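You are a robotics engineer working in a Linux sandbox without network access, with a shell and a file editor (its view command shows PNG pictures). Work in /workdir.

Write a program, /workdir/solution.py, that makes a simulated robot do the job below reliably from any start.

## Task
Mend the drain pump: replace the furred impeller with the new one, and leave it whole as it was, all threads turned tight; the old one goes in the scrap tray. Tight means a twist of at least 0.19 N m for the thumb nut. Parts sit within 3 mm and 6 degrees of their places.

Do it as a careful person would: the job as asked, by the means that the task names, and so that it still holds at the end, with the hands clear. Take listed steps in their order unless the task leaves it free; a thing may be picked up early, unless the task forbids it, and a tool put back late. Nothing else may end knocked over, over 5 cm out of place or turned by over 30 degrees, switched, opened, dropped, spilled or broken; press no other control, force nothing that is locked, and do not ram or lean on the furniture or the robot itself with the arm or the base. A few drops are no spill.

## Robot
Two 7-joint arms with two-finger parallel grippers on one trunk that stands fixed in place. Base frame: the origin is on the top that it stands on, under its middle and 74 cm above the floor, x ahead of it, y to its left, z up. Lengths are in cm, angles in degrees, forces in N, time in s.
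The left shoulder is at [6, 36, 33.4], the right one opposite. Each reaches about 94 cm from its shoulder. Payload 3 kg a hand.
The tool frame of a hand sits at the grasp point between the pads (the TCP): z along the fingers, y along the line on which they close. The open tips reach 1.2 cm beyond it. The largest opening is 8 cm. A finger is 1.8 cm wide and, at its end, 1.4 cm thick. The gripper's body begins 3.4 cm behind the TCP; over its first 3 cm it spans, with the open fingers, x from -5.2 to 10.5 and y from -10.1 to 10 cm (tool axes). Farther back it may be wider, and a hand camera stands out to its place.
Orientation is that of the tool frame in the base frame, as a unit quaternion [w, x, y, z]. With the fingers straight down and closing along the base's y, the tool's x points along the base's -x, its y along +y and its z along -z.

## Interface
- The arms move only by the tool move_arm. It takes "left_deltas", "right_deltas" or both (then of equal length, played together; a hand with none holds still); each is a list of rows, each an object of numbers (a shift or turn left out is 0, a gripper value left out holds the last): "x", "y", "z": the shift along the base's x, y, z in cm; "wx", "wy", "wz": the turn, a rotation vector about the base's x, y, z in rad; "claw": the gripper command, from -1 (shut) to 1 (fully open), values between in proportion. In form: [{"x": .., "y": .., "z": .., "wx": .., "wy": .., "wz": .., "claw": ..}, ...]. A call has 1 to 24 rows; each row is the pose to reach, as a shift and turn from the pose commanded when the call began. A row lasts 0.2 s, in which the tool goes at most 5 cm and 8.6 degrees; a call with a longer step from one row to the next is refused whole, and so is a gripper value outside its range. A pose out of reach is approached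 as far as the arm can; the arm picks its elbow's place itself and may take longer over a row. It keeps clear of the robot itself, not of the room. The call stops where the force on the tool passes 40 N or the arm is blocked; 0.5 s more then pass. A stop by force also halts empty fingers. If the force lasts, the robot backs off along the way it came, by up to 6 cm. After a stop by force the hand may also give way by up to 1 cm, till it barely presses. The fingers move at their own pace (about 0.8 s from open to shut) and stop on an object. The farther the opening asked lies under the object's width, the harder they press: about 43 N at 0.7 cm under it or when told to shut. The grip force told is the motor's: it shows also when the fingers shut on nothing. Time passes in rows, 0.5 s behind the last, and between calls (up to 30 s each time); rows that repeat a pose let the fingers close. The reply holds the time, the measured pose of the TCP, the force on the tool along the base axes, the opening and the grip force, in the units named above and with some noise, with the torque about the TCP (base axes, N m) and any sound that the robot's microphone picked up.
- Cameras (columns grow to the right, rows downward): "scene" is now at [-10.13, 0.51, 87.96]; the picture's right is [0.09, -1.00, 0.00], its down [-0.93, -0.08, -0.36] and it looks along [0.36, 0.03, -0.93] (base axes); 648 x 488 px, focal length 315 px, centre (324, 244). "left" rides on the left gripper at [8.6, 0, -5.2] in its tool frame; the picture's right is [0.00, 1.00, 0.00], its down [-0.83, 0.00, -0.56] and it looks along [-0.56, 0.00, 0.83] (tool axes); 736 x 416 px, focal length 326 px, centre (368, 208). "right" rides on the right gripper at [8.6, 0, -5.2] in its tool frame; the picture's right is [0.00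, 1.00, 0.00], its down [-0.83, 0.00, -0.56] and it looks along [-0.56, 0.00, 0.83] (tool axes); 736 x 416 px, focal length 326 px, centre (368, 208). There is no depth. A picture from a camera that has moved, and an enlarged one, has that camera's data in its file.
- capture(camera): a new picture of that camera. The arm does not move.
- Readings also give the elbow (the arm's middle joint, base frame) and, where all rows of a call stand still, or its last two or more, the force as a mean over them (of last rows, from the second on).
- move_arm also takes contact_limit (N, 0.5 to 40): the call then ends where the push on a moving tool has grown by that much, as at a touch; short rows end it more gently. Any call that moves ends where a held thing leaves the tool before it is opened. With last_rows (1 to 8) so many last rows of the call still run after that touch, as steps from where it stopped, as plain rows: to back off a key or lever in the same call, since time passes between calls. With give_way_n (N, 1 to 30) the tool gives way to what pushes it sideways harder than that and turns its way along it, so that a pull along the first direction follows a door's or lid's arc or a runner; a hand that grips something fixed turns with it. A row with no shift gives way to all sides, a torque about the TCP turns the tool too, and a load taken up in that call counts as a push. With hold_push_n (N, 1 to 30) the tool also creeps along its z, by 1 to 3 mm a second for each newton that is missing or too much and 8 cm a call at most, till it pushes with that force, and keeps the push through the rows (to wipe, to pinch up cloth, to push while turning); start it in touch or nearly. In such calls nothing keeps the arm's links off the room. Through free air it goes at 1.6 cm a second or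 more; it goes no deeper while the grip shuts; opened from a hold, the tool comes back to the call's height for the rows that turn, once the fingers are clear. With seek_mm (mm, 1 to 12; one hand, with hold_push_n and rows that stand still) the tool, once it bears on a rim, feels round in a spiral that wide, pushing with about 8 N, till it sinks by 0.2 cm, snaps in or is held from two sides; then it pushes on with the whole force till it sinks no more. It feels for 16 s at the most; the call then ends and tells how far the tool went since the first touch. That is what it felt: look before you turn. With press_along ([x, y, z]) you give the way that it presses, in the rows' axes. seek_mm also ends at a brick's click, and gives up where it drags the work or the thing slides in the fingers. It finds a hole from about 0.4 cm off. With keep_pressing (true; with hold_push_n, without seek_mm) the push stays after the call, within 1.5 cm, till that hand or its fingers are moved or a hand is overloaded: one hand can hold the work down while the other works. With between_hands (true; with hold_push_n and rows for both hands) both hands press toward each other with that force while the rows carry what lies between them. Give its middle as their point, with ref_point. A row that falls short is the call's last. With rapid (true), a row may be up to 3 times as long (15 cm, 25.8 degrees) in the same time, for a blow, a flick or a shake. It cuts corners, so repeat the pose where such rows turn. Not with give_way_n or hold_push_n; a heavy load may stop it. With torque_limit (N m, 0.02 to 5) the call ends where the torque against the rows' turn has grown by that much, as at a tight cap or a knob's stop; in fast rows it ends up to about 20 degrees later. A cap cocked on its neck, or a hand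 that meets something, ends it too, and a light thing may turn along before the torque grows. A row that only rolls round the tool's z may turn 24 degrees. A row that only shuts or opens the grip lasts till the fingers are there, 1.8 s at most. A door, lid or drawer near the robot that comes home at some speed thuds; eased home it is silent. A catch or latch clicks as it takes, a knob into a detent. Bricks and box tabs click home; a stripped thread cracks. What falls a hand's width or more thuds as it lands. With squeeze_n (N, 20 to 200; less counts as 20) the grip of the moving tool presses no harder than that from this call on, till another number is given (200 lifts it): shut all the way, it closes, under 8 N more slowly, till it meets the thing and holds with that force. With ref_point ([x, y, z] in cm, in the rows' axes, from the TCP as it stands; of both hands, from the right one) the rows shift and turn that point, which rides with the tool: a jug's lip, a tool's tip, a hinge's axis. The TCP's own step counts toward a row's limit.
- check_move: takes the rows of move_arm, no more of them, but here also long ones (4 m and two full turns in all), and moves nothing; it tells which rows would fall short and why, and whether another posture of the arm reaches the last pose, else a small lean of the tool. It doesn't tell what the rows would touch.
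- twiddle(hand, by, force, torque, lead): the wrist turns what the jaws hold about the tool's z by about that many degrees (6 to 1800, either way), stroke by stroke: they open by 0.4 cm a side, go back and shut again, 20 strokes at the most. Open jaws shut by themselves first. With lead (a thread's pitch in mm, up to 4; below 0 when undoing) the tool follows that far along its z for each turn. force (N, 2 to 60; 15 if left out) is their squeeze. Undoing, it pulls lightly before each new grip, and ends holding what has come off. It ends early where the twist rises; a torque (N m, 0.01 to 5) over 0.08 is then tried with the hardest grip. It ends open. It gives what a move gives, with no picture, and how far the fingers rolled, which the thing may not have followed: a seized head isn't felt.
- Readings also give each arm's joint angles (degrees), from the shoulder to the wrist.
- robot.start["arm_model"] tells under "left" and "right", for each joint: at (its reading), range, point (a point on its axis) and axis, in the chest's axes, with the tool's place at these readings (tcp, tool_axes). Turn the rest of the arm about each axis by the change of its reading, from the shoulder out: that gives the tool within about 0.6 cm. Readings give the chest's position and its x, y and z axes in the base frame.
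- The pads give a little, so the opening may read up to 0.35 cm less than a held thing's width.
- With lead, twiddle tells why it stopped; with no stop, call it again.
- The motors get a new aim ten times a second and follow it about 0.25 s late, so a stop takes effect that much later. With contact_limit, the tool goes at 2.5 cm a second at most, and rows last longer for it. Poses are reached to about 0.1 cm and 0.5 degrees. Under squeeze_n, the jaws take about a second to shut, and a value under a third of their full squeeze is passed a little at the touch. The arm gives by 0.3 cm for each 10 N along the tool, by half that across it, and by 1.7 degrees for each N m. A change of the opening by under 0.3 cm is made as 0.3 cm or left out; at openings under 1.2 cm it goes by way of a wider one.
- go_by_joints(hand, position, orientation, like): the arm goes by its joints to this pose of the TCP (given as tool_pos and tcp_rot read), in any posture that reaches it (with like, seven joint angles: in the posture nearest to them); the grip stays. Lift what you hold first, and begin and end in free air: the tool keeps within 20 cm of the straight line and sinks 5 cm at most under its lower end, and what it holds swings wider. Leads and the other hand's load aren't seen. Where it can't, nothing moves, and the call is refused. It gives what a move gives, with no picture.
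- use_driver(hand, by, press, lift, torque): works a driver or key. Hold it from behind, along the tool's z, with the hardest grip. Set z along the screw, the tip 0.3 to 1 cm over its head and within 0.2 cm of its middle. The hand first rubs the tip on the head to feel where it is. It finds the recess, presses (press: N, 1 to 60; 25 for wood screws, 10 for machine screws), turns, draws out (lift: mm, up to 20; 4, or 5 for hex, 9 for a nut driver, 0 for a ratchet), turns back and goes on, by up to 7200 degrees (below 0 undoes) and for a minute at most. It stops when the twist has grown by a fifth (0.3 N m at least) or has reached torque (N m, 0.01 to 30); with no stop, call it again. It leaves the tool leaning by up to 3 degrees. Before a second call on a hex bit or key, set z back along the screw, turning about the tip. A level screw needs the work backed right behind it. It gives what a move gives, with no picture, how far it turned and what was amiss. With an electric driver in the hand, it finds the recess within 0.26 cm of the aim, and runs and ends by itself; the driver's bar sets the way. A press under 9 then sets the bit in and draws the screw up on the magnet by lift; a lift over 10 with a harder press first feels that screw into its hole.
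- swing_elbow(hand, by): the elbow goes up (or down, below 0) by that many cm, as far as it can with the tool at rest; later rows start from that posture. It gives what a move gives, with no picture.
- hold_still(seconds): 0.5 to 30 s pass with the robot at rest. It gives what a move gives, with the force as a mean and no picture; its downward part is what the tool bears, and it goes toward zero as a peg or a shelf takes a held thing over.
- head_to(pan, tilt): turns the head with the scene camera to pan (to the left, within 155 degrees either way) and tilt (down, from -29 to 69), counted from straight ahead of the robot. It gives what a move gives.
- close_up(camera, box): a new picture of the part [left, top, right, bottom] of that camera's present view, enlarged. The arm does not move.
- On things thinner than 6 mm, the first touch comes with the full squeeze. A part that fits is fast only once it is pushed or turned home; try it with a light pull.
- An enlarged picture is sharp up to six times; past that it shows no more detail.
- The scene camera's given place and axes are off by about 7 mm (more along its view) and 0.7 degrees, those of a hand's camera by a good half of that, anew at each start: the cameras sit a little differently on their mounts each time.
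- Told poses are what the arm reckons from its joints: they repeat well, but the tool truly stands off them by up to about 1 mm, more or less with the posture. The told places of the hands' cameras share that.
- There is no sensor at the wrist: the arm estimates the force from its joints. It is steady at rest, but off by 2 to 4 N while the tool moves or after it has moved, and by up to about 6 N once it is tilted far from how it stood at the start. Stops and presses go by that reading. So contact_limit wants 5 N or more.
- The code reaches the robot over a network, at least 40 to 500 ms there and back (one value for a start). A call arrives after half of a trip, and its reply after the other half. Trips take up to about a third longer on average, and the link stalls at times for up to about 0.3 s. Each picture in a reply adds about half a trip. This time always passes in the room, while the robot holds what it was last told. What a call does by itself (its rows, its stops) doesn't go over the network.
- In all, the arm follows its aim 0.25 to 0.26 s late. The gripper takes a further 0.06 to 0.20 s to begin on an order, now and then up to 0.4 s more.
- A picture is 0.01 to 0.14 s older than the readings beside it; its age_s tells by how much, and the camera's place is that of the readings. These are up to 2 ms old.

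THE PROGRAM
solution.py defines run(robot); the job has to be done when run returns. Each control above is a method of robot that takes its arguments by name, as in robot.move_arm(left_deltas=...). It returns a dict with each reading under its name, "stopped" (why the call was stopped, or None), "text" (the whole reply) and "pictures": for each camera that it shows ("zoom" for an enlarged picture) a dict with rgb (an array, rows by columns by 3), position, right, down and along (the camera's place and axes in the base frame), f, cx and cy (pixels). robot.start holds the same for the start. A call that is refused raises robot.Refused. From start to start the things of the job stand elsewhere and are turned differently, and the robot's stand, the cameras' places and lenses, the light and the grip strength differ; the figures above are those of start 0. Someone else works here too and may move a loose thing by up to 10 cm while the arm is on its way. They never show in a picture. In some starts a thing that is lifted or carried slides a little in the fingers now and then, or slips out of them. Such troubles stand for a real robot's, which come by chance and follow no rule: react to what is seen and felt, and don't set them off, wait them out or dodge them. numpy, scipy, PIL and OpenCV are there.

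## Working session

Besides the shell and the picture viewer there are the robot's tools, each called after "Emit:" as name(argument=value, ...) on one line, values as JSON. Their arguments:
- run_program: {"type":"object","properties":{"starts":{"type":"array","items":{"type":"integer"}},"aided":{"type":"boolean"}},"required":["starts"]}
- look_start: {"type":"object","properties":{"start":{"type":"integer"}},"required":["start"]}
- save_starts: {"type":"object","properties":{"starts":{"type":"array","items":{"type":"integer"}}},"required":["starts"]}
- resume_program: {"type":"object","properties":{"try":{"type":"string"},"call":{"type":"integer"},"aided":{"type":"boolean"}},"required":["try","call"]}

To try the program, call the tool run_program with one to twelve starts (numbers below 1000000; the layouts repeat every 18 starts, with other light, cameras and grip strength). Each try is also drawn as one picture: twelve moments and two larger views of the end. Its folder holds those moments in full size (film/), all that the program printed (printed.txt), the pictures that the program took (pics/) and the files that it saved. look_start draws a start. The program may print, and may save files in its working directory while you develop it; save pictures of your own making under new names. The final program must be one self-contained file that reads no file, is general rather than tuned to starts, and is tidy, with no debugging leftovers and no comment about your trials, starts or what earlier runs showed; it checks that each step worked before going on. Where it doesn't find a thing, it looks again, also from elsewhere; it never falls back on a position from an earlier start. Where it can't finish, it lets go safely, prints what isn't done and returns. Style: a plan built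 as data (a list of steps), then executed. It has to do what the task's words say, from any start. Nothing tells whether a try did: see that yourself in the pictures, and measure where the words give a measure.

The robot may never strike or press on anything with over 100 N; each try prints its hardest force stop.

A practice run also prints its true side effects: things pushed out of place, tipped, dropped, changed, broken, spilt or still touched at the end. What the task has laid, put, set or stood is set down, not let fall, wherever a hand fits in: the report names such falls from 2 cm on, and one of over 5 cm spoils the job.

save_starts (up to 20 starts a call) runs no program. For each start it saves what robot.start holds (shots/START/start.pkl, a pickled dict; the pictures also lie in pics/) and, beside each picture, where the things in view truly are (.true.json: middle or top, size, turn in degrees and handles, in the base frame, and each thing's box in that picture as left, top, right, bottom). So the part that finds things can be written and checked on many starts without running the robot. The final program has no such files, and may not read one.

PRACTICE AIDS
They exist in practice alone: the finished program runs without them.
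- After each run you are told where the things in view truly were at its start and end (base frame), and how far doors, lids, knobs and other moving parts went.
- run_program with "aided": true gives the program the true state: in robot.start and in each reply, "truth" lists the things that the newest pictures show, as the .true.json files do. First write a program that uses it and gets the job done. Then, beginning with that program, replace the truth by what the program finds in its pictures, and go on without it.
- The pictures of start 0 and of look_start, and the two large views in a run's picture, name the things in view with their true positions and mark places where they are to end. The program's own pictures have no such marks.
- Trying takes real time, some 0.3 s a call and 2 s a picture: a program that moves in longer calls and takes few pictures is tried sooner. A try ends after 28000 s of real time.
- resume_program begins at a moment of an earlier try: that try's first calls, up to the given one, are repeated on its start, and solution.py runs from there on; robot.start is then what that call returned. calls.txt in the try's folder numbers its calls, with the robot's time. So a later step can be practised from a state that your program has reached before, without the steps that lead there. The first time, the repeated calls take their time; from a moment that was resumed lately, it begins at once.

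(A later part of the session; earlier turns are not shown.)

View /workdir/my/v.png

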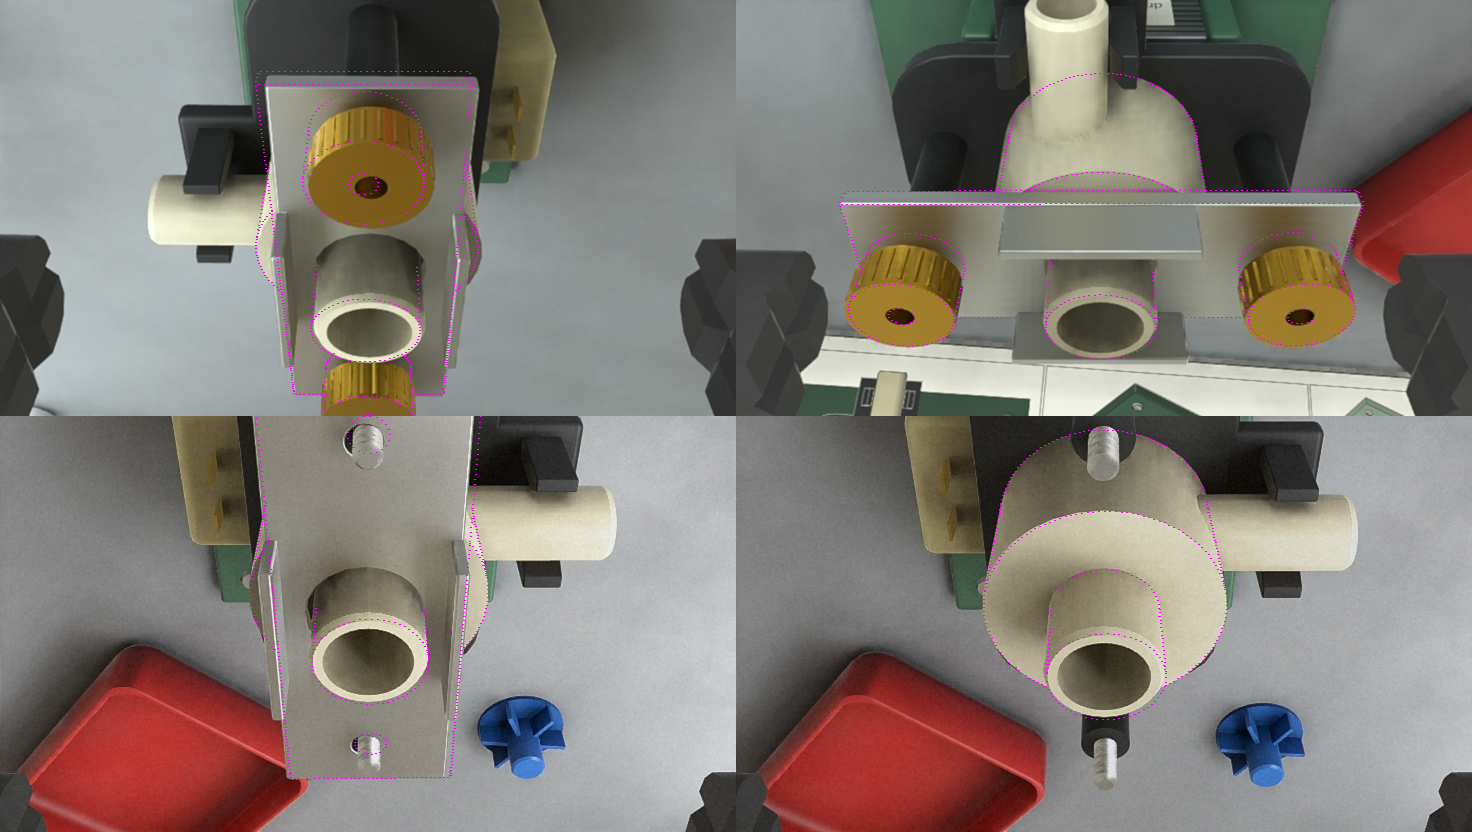

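```bash
cd /workdir && ls -la . my runs && cat my/vis.py && cat my/dev.py && cat my/lib0.py
```

```text
.:
total 40
drwxr-xr-x  7 agent agent 4096 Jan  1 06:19 .
drwxr-xr-x 22 root  root  4096 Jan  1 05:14 ..
drwxr-xr-x  2 agent agent 4096 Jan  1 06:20 my
drwxr-xr-x  2 agent agent 4096 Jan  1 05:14 pics
drwxr-xr-x 17 agent agent 4096 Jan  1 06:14 runs
drwxr-xr-x 20 agent agent 4096 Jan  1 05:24 shots
-rw-r--r--  1 agent agent 5400 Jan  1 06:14 solution.py
drwxr-xr-x  3 agent agent 4096 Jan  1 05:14 start0

my:
total 11352
drwxr-xr-x 2 agent agent    4096 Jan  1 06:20 .
drwxr-xr-x 7 agent agent    4096 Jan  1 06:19 ..
-rw-r--r-- 1 agent agent    1700 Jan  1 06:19 dev.py
-rw-r--r-- 1 agent agent     440 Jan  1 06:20 fix1.pkl
-rw-r--r-- 1 agent agent    4518 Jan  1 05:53 lib0.py
-rw-r--r-- 1 agent agent 2811008 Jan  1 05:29 m0.png
-rw-r--r-- 1 agent agent 2739635 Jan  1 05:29 m1.png
-rw-r--r-- 1 agent agent 2646470 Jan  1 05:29 m2.png
-rw-r--r-- 1 agent agent     643 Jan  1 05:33 mont.py
-rw-r--r-- 1 agent agent 1501360 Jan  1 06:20 v.png
-rw-r--r-- 1 agent agent 1872883 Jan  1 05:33 v2.png
-rw-r--r-- 1 agent agent    8699 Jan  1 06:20 vis.py

runs:
total 68
drwxr-xr-x 17 agent agent 4096 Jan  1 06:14 .
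drwxr-xr-x  7 agent agent 4096 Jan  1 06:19 ..
drwxr-xr-x  3 agent agent 4096 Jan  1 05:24 002_start1
drwxr-xr-x  4 agent agent 4096 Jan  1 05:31 003_start1
drwxr-xr-x  4 agent agent 4096 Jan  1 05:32 004_start1
drwxr-xr-x  4 agent agent 4096 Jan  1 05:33 005_start1
drwxr-xr-x  4 agent agent 4096 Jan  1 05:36 006_start1
drwxr-xr-x  4 agent agent 4096 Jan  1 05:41 007_start1
drwxr-xr-x  4 agent agent 4096 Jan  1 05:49 008_start1
drwxr-xr-x  4 agent agent 4096 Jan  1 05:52 009_start1
drwxr-xr-x  4 agent agent 4096 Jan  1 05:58 010_start1
drwxr-xr-x  4 agent agent 4096 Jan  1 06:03 011_start1
drwxr-xr-x  4 agent agent 4096 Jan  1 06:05 012_start1
drwxr-xr-x  4 agent agent 4096 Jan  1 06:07 013_start1
drwxr-xr-x  4 agent agent 4096 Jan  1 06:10 014_start1
drwxr-xr-x  4 agent agent 4096 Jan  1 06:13 015_start1
drwxr-xr-x  4 agent agent 4096 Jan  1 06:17 016_start1
import math
from dataclasses import dataclass, field
import cv2
import numpy as np
from scipy.spatial.transform import Rotation

def pose(xyz=(0, 0, 0), turn=None):
    T = np.eye(4)
    T[:3, 3] = xyz
    if turn is not None:
        T[:3, :3] = turn
    return T

def rot(axis, degrees):
    return Rotation.from_euler(axis, degrees, degrees=True).as_matrix()

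def upright(x, y, z, yaw=0.0):
    return pose((x, y, z), rot("z", yaw))

def inverse(T):
    return pose(-T[:3, :3].T @ T[:3, 3], T[:3, :3].T)

def apply(T, points):
    return np.asarray(points, float) @ T[:3, :3].T + T[:3, 3]

def nudge(six):
    return pose(six[:3], Rotation.from_rotvec(six[3:]).as_matrix())

def segment(a, b, gap):
    a, b = np.array(a, float), np.array(b, float)
    length = np.linalg.norm(b - a)
    n = max(1, int(length / gap))
    t = (np.arange(n)[:, None] + 0.5) / n
    return a + t * (b - a), np.tile((b - a) / length, (n, 1))

SKIN = 0.03

class Rod:
    def __init__(self, radius, low, high, at=(0, 0, 0), turn=None, rims="lh", sides=True):
        self.r, self.low, self.high, self.rims, self.sides = radius, low, high, rims, sides
        self.T = pose(at, turn)
    def edges(self, eye, gap):
        eye = apply(inverse(self.T), eye)
        found = []
        n = max(10, int(2 * math.pi * self.r / gap))
        a = 2 * math.pi * (np.arange(n) + 0.5) / n
        for rim in self.rims:
            z = self.low if rim == "l" else self.high
            found.append((np.c_[self.r * np.cos(a), self.r * np.sin(a), np.full(n, z)],
                          np.c_[-np.sin(a), np.cos(a), np.zeros(n)]))
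        away = math.hypot(eye[0], eye[1])
        if self.sides and away > 1.5 * self.r:
            for sign in (-1, 1):
                b = math.atan2(eye[1], eye[0]) + sign * math.acos(self.r / away)
                x, y = self.r * math.cos(b), self.r * math.sin(b)
                found.append(segment((x, y, self.low), (x, y, self.high), gap))
        return [(apply(self.T, p), t @ self.T[:3, :3].T) for p, t in found]
    def hides(self, eye, points):
        back = inverse(self.T)
        p = apply(back, points)
        d = apply(back, eye) - p
        a = d[:, 0] ** 2 + d[:, 1] ** 2 + 1e-12
        b = (p[:, 0] * d[:, 0] + p[:, 1] * d[:, 1]) / a
        root = b * b - (p[:, 0] ** 2 + p[:, 1] ** 2 - (self.r - SKIN) ** 2) / a
        half = np.sqrt(np.maximum(root, 0))
        z = (np.array([[self.low + SKIN], [self.high - SKIN]]) - p[:, 2]) / (d[:, 2] + 1e-12)
        return (root > 0) & (np.maximum(np.maximum(-b - half, z.min(0)), 0) < np.minimum(np.minimum(-b + half, z.max(0)), 1))

class Ring(Rod):
    def __init__(self, radius, z, at=(0, 0, 0), turn=None):
        super().__init__(radius, z, z, at, turn, rims="h", sides=False)
    def hides(self, eye, points):
        return np.zeros(len(points), bool)

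class Block:
    def __init__(self, xs, ys, zs, yaw=0.0, trim=0.0, drawn=True):
        self.span = np.sort(np.array([xs, ys, zs], float), axis=1).T
        self.T = upright(0, 0, 0, yaw)
        self.trim, self.drawn = trim, drawn
    def edges(self, eye, gap):
        found = []
        for axis in range(3 if self.drawn else 0):
            if self.trim and axis == 2: continue
            i, j = (axis + 1) % 3, (axis + 2) % 3
            for u in self.span[:, i]:
                for v in self.span[:, j]:
                    ends = self.span + [[self.trim], [-self.trim]]
                    ends[:, i], ends[:, j] = u, v
                    found.append(segment(*ends, gap))
        return [(apply(self.T, p), t @ self.T[:3, :3].T) for p, t in found]
    def hides(self, eye, points):
        back = inverse(self.T)
        p = apply(back, points)
        t = ((self.span + [[SKIN], [-SKIN]])[:, None] - p) / (apply(back, eye) - p + 1e-12)
        return np.maximum(t.min(0).max(1), 0) < np.minimum(t.max(0).min(1), 1)

def hidden(bodies, eye, points):
    out = np.zeros(len(points), bool)
    for solids, T in bodies:
        back = inverse(T)
        e, p = apply(back, eye), apply(back, points)
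        for solid in solids:
            out |= solid.hides(e, p)
    return out

def outline(solids, T, eye, gap, others=()):
    local = apply(inverse(T), eye)
    found = [e for solid in solids for e in solid.edges(local, gap)]
    points, tangents = np.vstack([e[0] for e in found]), np.vstack([e[1] for e in found])
    seen = ~hidden([(solids, T), *others], eye, apply(T, points))
    return points[seen], tangents[seen]

class View:
    def __init__(self, picture, fix=None):
        self.rgb, self.f = picture["rgb"], picture["f"]
        self.centre = np.array([picture["cx"], picture["cy"]], float)
        axes = np.array([picture["right"], picture["down"], picture["along"]], float).T
        self.told = pose(picture["position"], Rotation.from_matrix(axes).as_matrix())
        self.cam = self.told if fix is None else self.told @ fix
        self.size = np.array(self.rgb.shape[1::-1], float)
        self.tone = np.log(cv2.GaussianBlur(self.rgb.astype(np.float32), (0, 0), 1.0) + 20)
        slope = np.abs(np.diff(self.tone, axis=1)).mean(2)
        self.grain = max(float(np.median(slope)), 0.0025)

    def project(self, points, cam=None):
        local = apply(inverse(self.cam if cam is None else cam), points)
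        return local[..., :2] / np.maximum(local[..., 2:], 0.5) * self.f + self.centre

    def inside(self, uv, margin=2):
        return np.all((uv > margin) & (uv < self.size - margin), axis=-1)

    def steps_near(self, uv, normals, reach):
        offsets = np.arange(-reach - 2, reach + 3, dtype=float)
        along = normals[:, ::-1] * [1, -1]
        profile = 0
        for side in (-2, 0, 2):
            at = (uv + side * along - 0.5)[:, None] + offsets[:, None] * normals[:, None]
            profile = profile + cv2.remap(self.tone, at.astype(np.float32), None, cv2.INTER_LINEAR, borderMode=cv2.BORDER_REPLICATE) / 3
        slope = np.sqrt((np.square(profile[:, 2:] - profile[:, :-2])).mean(2)) / 2 / self.grain
        before, here, after = slope[:, :-2], slope[:, 1:-1], slope[:, 2:]
        peak = (here >= before) & (here > after) & (here > 2.5)
        place = offsets[2:-2] + 0.5 * (before - after) / np.minimum(before - 2 * here + after, -1e-9) * peak
        return place, np.where(peak, here / (here + 6), 0)

def normals_of(view, cam, T, points, tangents):
    uv = view.project(apply(T, points), cam)
    d = view.project(apply(T, points + 0.01 * tangents), cam) - uv
    d /= np.linalg.norm(d, axis=1, keepdims=True) + 1e-12
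    return uv, d[:, ::-1] * [-1, 1]

def fit(terms, spread, reaches=(8, 5, 3, 2), x=None, pixels=5):
    """terms: (view, solids, place, others); place(x) -> (camera pose, part pose)"""
    spread = np.asarray(spread, float)
    x = np.zeros(len(spread)) if x is None else np.array(x, float)
    for reach in reaches:
        slopes, places, strengths, owner = [], [], [], []
        for k, (view, solids, place, others) in enumerate(terms):
            cam, T = place(x)
            gap = pixels * np.linalg.norm(cam[:3, 3] - T[:3, 3]) / view.f
            points, tangents = outline(solids, T, cam[:3, 3], gap, others)
            uv, normals = normals_of(view, cam, T, points, tangents)
            keep = view.inside(uv, 4)
            if not keep.any():
                continue
            points, uv, normals = points[keep], uv[keep], normals[keep]
            columns = []
            for step in np.diag(spread * 0.01):
                cam, T = place(x + step)
                columns.append(((view.project(apply(T, points), cam) - uv) * normals).sum(1) / 0.01)
            where, strength = view.steps_near(uv, normals, reach)
            slopes.append(np.array(columns).T); places.append(where); strengths.append(strength); owner.append(np.full(len(uv), k))
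        if not slopes:
            return x, np.zeros(len(terms)), 0
        J, where, strength, owner = np.vstack(slopes), np.vstack(places), np.vstack(strengths), np.concatenate(owner)
        change = np.zeros(len(x))
        for width in np.geomspace(reach / 2, max(reach / 5, 0.6), 8):
            miss = where - (J @ change)[:, None]
            pull = strength * np.exp(-0.5 * (miss / width) ** 2)
            pull /= pull.sum(1, keepdims=True) + 0.15
            weight = pull.sum(1) / (4 * width ** 2)
            aim = (pull * where).sum(1) / (4 * width ** 2)
            change = np.linalg.solve(J.T @ (J * weight[:, None]) + np.eye(len(x)), J.T @ aim - x / spread)
        x = x + change * spread
    hit = ((np.abs(where - (J @ change)[:, None]) < 1.3) & (strength > 0)).any(1)
    return x, np.array([hit[owner == k].mean() if (owner == k).any() else 0 for k in range(len(terms))]), len(hit)
import pickle, sys
sys.path.insert(0,'/workdir/my')
from vis import *
from PIL import Image
def q2R(q): return Rotation.from_quat([q[1],q[2],q[3],q[0]]).as_matrix()
def load(n):
    d=pickle.load(open('/workdir/runs/'+n+'.pkl','rb')); p=d['pic']
    p['cam']=pose(p['position'],np.array([p['right'],p['down'],p['along']]).T)
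    u,s,vt=np.linalg.svd(p['cam'][:3,:3]); p['cam'][:3,:3]=u@vt
    p['tool']=pose(d['p'],q2R(d['q'])); return p
def proj(p,cam,P):
    c=apply(inverse(cam),P); return c[...,:2]/c[...,2:]*p['f']+[p['cx'],p['cy']]
def backp(p,cam,uv,z):
    d=cam[:3,:3]@np.r_[(np.array(uv,float)-[p['cx'],p['cy']])/p['f'],1]; return cam[:3,3]+d*(z-cam[2,3])/d[2]
def tri(obs):
    A=np.zeros((3,3));b=np.zeros(3)
    for p,cam,uv in obs:
        d=cam[:3,:3]@np.r_[(np.array(uv,float)-[p['cx'],p['cy']])/p['f'],1]; d/=np.linalg.norm(d)
        M=np.eye(3)-np.outer(d,d); A+=M; b+=M@cam[:3,3]
    return np.linalg.solve(A,b)
def draw(p,cam,bodies,gap=0.12,sc=1,gain=1.0):
    im=cv2.resize(np.clip(p['rgb']*gain,0,255).astype(np.uint8),None,fx=sc,fy=sc,interpolation=cv2.INTER_CUBIC)
    for k,(s,T) in enumerate(bodies):
        P,_=outline(s,T,cam[:3,3],gap,bodies[:k]+bodies[k+1:])
        for u,v in proj(p,cam,apply(T,P))*sc:
            if 0<=u<im.shape[1] and 0<=v<im.shape[0]: im[int(v),int(u)]=(255,0,255); im[int(v),min(int(u)+1,im.shape[1]-1)]=(255,0,255)
    return im
def grid(ims,cols,out='/workdir/my/v.png'):
    h=max(i.shape[0] for i in ims); w=max(i.shape[1] for i in ims)
    M=np.zeros((h*((len(ims)+cols-1)//cols),w*cols,3),np.uint8)
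    for k,i in enumerate(ims): M[(k//cols)*h:(k//cols)*h+i.shape[0],(k%cols)*w:(k%cols)*w+i.shape[1]]=i
    Image.fromarray(M).save(out)
import numpy as np, pickle, math
from scipy.spatial.transform import Rotation as Rot
from PIL import Image

def q2R(q): return Rot.from_quat([q[1],q[2],q[3],q[0]]).as_matrix()
def R2q(R):
    x,y,z,w=Rot.from_matrix(R).as_quat(); return [float(w),float(x),float(y),float(z)]
def Rz(d): return Rot.from_euler('z',d,degrees=True).as_matrix()
def Ry(d): return Rot.from_euler('y',d,degrees=True).as_matrix()
def Rx(d): return Rot.from_euler('x',d,degrees=True).as_matrix()
DOWN=np.diag([-1.,1,-1])
def down(yaw): return Rz(yaw)@DOWN

class Arm:
    def __init__(s,robot,hand):
        s.r=robot; s.h=hand; s.last=robot.start; s.sync(); s.n=0
    def sync(s):
        s.p=np.array(s.last[s.h+'_tool_pos'],float); s.R=q2R(s.last[s.h+'_tcp_rot'])
    def pos(s): return np.array(s.last[s.h+'_tool_pos'],float)
    def rot(s): return q2R(s.last[s.h+'_tcp_rot'])
    def rows(s,rows,**kw):
        s.last=s.r.move_arm(**{s.h+'_deltas':rows},**kw); return s.last
    def go(s,p=None,R=None,claw=None,step=3.0,astep=8.0,hold=0,**kw):
        p=s.p if p is None else np.array(p,float); R=s.R if R is None else R
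        while True:
            d=p-s.p; w=Rot.from_matrix(R@s.R.T).as_rotvec()
            n=max(1,math.ceil(np.linalg.norm(d)/step),math.ceil(np.degrees(np.linalg.norm(w))/astep))
            m=min(n,24-hold); rows=[]
            for i in range(1,m+1):
                f=i/n; row=dict(x=d[0]*f,y=d[1]*f,z=d[2]*f,wx=w[0]*f,wy=w[1]*f,wz=w[2]*f)
                row={k:float(v) for k,v in row.items()}
                if claw is not None: row['claw']=claw
                rows.append(row)
            if m==n: rows+= [dict(rows[-1])]*hold
            o=s.rows(rows,**kw)
            if 'out of reach' in o['text']: raise RuntimeError(o['text'])
            if o['stopped']:
                s.sync()
                if 'contact_limit' in kw and 'changed by' in o['stopped']: return o
                raise RuntimeError(o['stopped'])
            s.p=s.p+d*m/n; s.R=Rot.from_rotvec(w*m/n).as_matrix()@s.R
            if m==n: return o
    def snap(s,name,box=None,cam=None):
        cam=cam or s.h
        o=s.r.capture(camera=cam) if box is None else s.r.close_up(camera=cam,box=list(box))
        pic=o['pictures'][cam if box is None else 'zoom']
        Image.fromarray(pic['rgb']).save(name+'.png')
        pickle.dump({'pic':pic,'p':s.last[s.h+'_tool_pos'],'q':s.last[s.h+'_tcp_rot'],'text':o['text'],'truth':o.get('truth')},open(name+'.pkl','wb'))
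        return pic
def project(pic,P):
    d=np.asarray(P,float)-pic['position']; z=d@pic['along']
    return np.stack([pic['cx']+pic['f']*(d@pic['right'])/z,pic['cy']+pic['f']*(d@pic['down'])/z],-1)
def zoom_at(arm,name,P,half,cam=None):
    cam=cam or arm.h
    pic=arm.r.capture(camera=cam)['pictures'][cam]
    u,v=project(pic,P); h=half*pic['f']/np.linalg.norm(np.array(P)-pic['position'])
    H,W=pic['rgb'].shape[:2]
    return arm.snap(name,[int(max(0,u-h)),int(max(0,v-h)),int(min(W,u+h)),int(min(H,v+h))],cam)
def things(o):
    t=o['truth']; t=t['things'] if isinstance(t,dict) else t
    return t
def brief(o,h='left',tag=''):
    keep=[l for l in o['text'].split('\n') if not l.startswith(('right_' if h=='left' else 'left_','chest',h+'_elbow','head'))]
    print('--',tag,' | '.join(keep).replace(h+'_',''))
def claw(w): return float(np.clip(w/4-1,-1,1))
def b2(o,h='right',tag=''):
    f=o.get(h+'_mean force',o[h+'_contact_force']); R=q2R(o[h+'_tcp_rot'])
    print(tag,'t',o['time'],'p',o[h+'_tool_pos'],'yaw %.1f'%np.degrees(np.arctan2(-R[1,0],-R[0,0])),'F',f,'T',o[h+'_ft_torque'],'w',o[h+'_width'],'g',o[h+'_gripper_force'],'j7',o[h+'_joint angles'][6],(o['stopped'] or '')[24:80],[l for l in o['text'].split('\n') if not l.startswith(('left','right','time','chest','stop','head'))] or '')
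def roll(A,deg,dz=0,step=20,hold=0,**kw):
    n=max(1,math.ceil(abs(deg)/step))
    rows=[dict(wz=float(np.radians(deg*i/n)),z=float(dz*i/n)) for i in range(1,n+1)]
    o=A.rows(rows+[rows[-1]]*hold,**kw)
    if 'out of reach' in o['text']: raise RuntimeError(o['text'])
    if o['stopped']: A.sync()
    else: A.R=Rz(deg)@A.R; A.p=A.p+[0,0,dz]
    return o
def yaw_of(R): return np.degrees(np.arctan2(-R[1,0],-R[0,0]))
HB=[200,230,536,416]
def views(A,name,P,yaw,half=4.0,specs=((9,0),(9,7),(14,3))):
    for i,(h,back) in enumerate(specs):
        d=Rz(yaw)@np.array([1.,0,0])
        A.go(np.array(P)+[0,0,h]+d*(3-back),down(yaw))
        A.snap(f'{name}{i}'); 
        try: zoom_at(A,f'{name}{i}z',P,half)
        except Exception as e: print('zoom',e)
```

```bash
cd /workdir && cat shots/1/pics/*scene.true.json | head -c 5000; echo; ls shots/1/pics; ls runs/010_start1 runs/011_start1 runs/012_start1 runs/014_start1 runs/005_start1 runs/006_start1 runs/007_start1| tr '\n' ' '
```

```text
{"time_s": 0.0, "things": [{"name": "new impeller", "centre": [19.0, 18.6, 1.3], "size": [3.9, 3.9, 2.5], "yaw": -126.0, "tilt": 0, "foot_top_z": [0.0, 2.5], "box": [244, 372, 269, 396]}, {"name": "pump housing", "centre": [24.4, 2.0, 9.9], "size": [5.6, 8.8, 5.8], "yaw": -90.0, "tilt": 0, "foot_top_z": [7.0, 12.8], "box": [338, 345, 385, 404]}, {"name": "clamp plate", "centre": [26.0, 2.0, 11.6], "size": [12.0, 4.4, 1.7], "yaw": -90.0, "tilt": 0, "foot_top_z": [10.7, 12.4], "box": [326, 338, 411, 391]}, {"name": "thumb nut", "centre": [26.0, 6.6, 11.8], "size": [2.4, 2.4, 1.4], "yaw": -90.0, "tilt": 0, "foot_top_z": [11.1, 12.5], "box": [334, 332, 352, 349]}, {"name": "thumb nut", "centre": [26.0, -2.6, 11.8], "size": [2.4, 2.4, 1.4], "yaw": -90.0, "tilt": 0, "foot_top_z": [11.1, 12.5], "box":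 [384, 361, 404, 380]}, {"name": "scrap tray", "top": [36.2, 20.7, 0.4], "size": [11.2, 8.2], "yaw": -129.0}, {"name": "drain pump leaflet", "centre": [58.0, 2.8, 13.3], "size": [42.0, 19.3, 26.5], "yaw": -97.0, "tilt": 0, "foot_top_z": [0.0, 26.5], "box": [358, 142, 630, 396]}]}
000_left.json
000_left.png
000_left.true.json
000_right.json
000_right.png
000_right.true.json
000_scene.json
000_scene.png
000_scene.true.json
runs/005_start1: a1.pkl a1.png a1z.pkl a1z.png a2.pkl a2.png a2z.pkl a2z.png a3.pkl a3.png a3z.pkl a3z.png calls.txt film film.png leaf.pkl leaf.png leaf0.pkl leaf0.png leaf1.pkl leaf1.png leaf2.pkl leaf2.png leaf3.pkl leaf3.png leafb.pkl leafb.png leafb0.pkl leafb0.png leafb1.pkl leafb1.png leafb2.pkl leafb2.png leafb3.pkl leafb3.png pics printed.txt solution.py  runs/006_start1: calls.txt f0.pkl f0.png film film.png n0.pkl n0.png n0z.pkl n0z.png n1z.pkl n1z.png pics printed.txt solution.py t0.pkl t0.png t1.pkl t1.png u.pkl u.png uz.pkl uz.png  runs/007_start1: calls.txt film film.png pics printed.txt solution.py t1.pkl t1.png t11.pkl t11.png t3.pkl t3.png t5.pkl t5.png t7.pkl t7.png t9.pkl t9.png u.pkl u.png uz.pkl uz.png  runs/010_start1: calls.txt film film.png hous0.pkl hous0.png hous0z.pkl hous0z.png hous1.pkl hous1.png hous1z.pkl hous1z.png hous2.pkl hous2.png hous2z.pkl hous2z.png hous_grip.pkl hous_grip.png hous_held.pkl hous_held.png imp0.pkl imp0.png imp0z.pkl imp0z.png imp1.pkl imp1.png imp1z.pkl imp1z.png imp2.pkl imp2.png imp2z.pkl imp2z.png impb0.pkl impb0.png impb0z.pkl impb0z.png impb1.pkl impb1.png impb1z.pkl impb1z.png lay_hous.pkl lay_hous.png lay_nutA.pkl lay_nutA.png lay_nutB.pkl lay_nutB.png lay_plate.pkl lay_plate.png pics plate0.pkl plate0.png plate0z.pkl plate0z.png plate1.pkl plate1.png plate1z.pkl plate1z.png plate2.pkl plate2.png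 plate2z.pkl plate2z.png plate_grip.pkl plate_grip.png plate_held.pkl plate_held.png plate_open.pkl plate_open.png printed.txt put_hous.pkl put_hous.png put_nutA.pkl put_nutA.png put_nutB.pkl put_nutB.png put_plate.pkl put_plate.png solution.py  runs/011_start1: calls.txt film film.png old_grip.pkl old_grip.png old_held.pkl old_held.png pics printed.txt shaft0.pkl shaft0.png shaft0z.pkl shaft0z.png shaft1.pkl shaft1.png shaft1z.pkl shaft1z.png shaftb0.pkl shaftb0.png shaftb0z.pkl shaftb0z.png shaftb1.pkl shaftb1.png shaftb1z.pkl shaftb1z.png solution.py tray.pkl tray.png tray2.pkl tray2.png  runs/012_start1: calls.txt film film.png new0.pkl new0.png new0z.pkl new0z.png new_grip.pkl new_grip.png new_held.pkl new_held.png new_in.pkl new_in.png new_open.pkl new_open.png new_over.pkl new_over.png new_overz.pkl new_overz.png pics printed.txt solution.py x.pkl x.png  runs/014_start1: calls.txt film film.png nut_on.pkl nut_on.png nut_over.pkl nut_over.png pics plate_over.pkl plate_over.png printed.txt solution.py 
```

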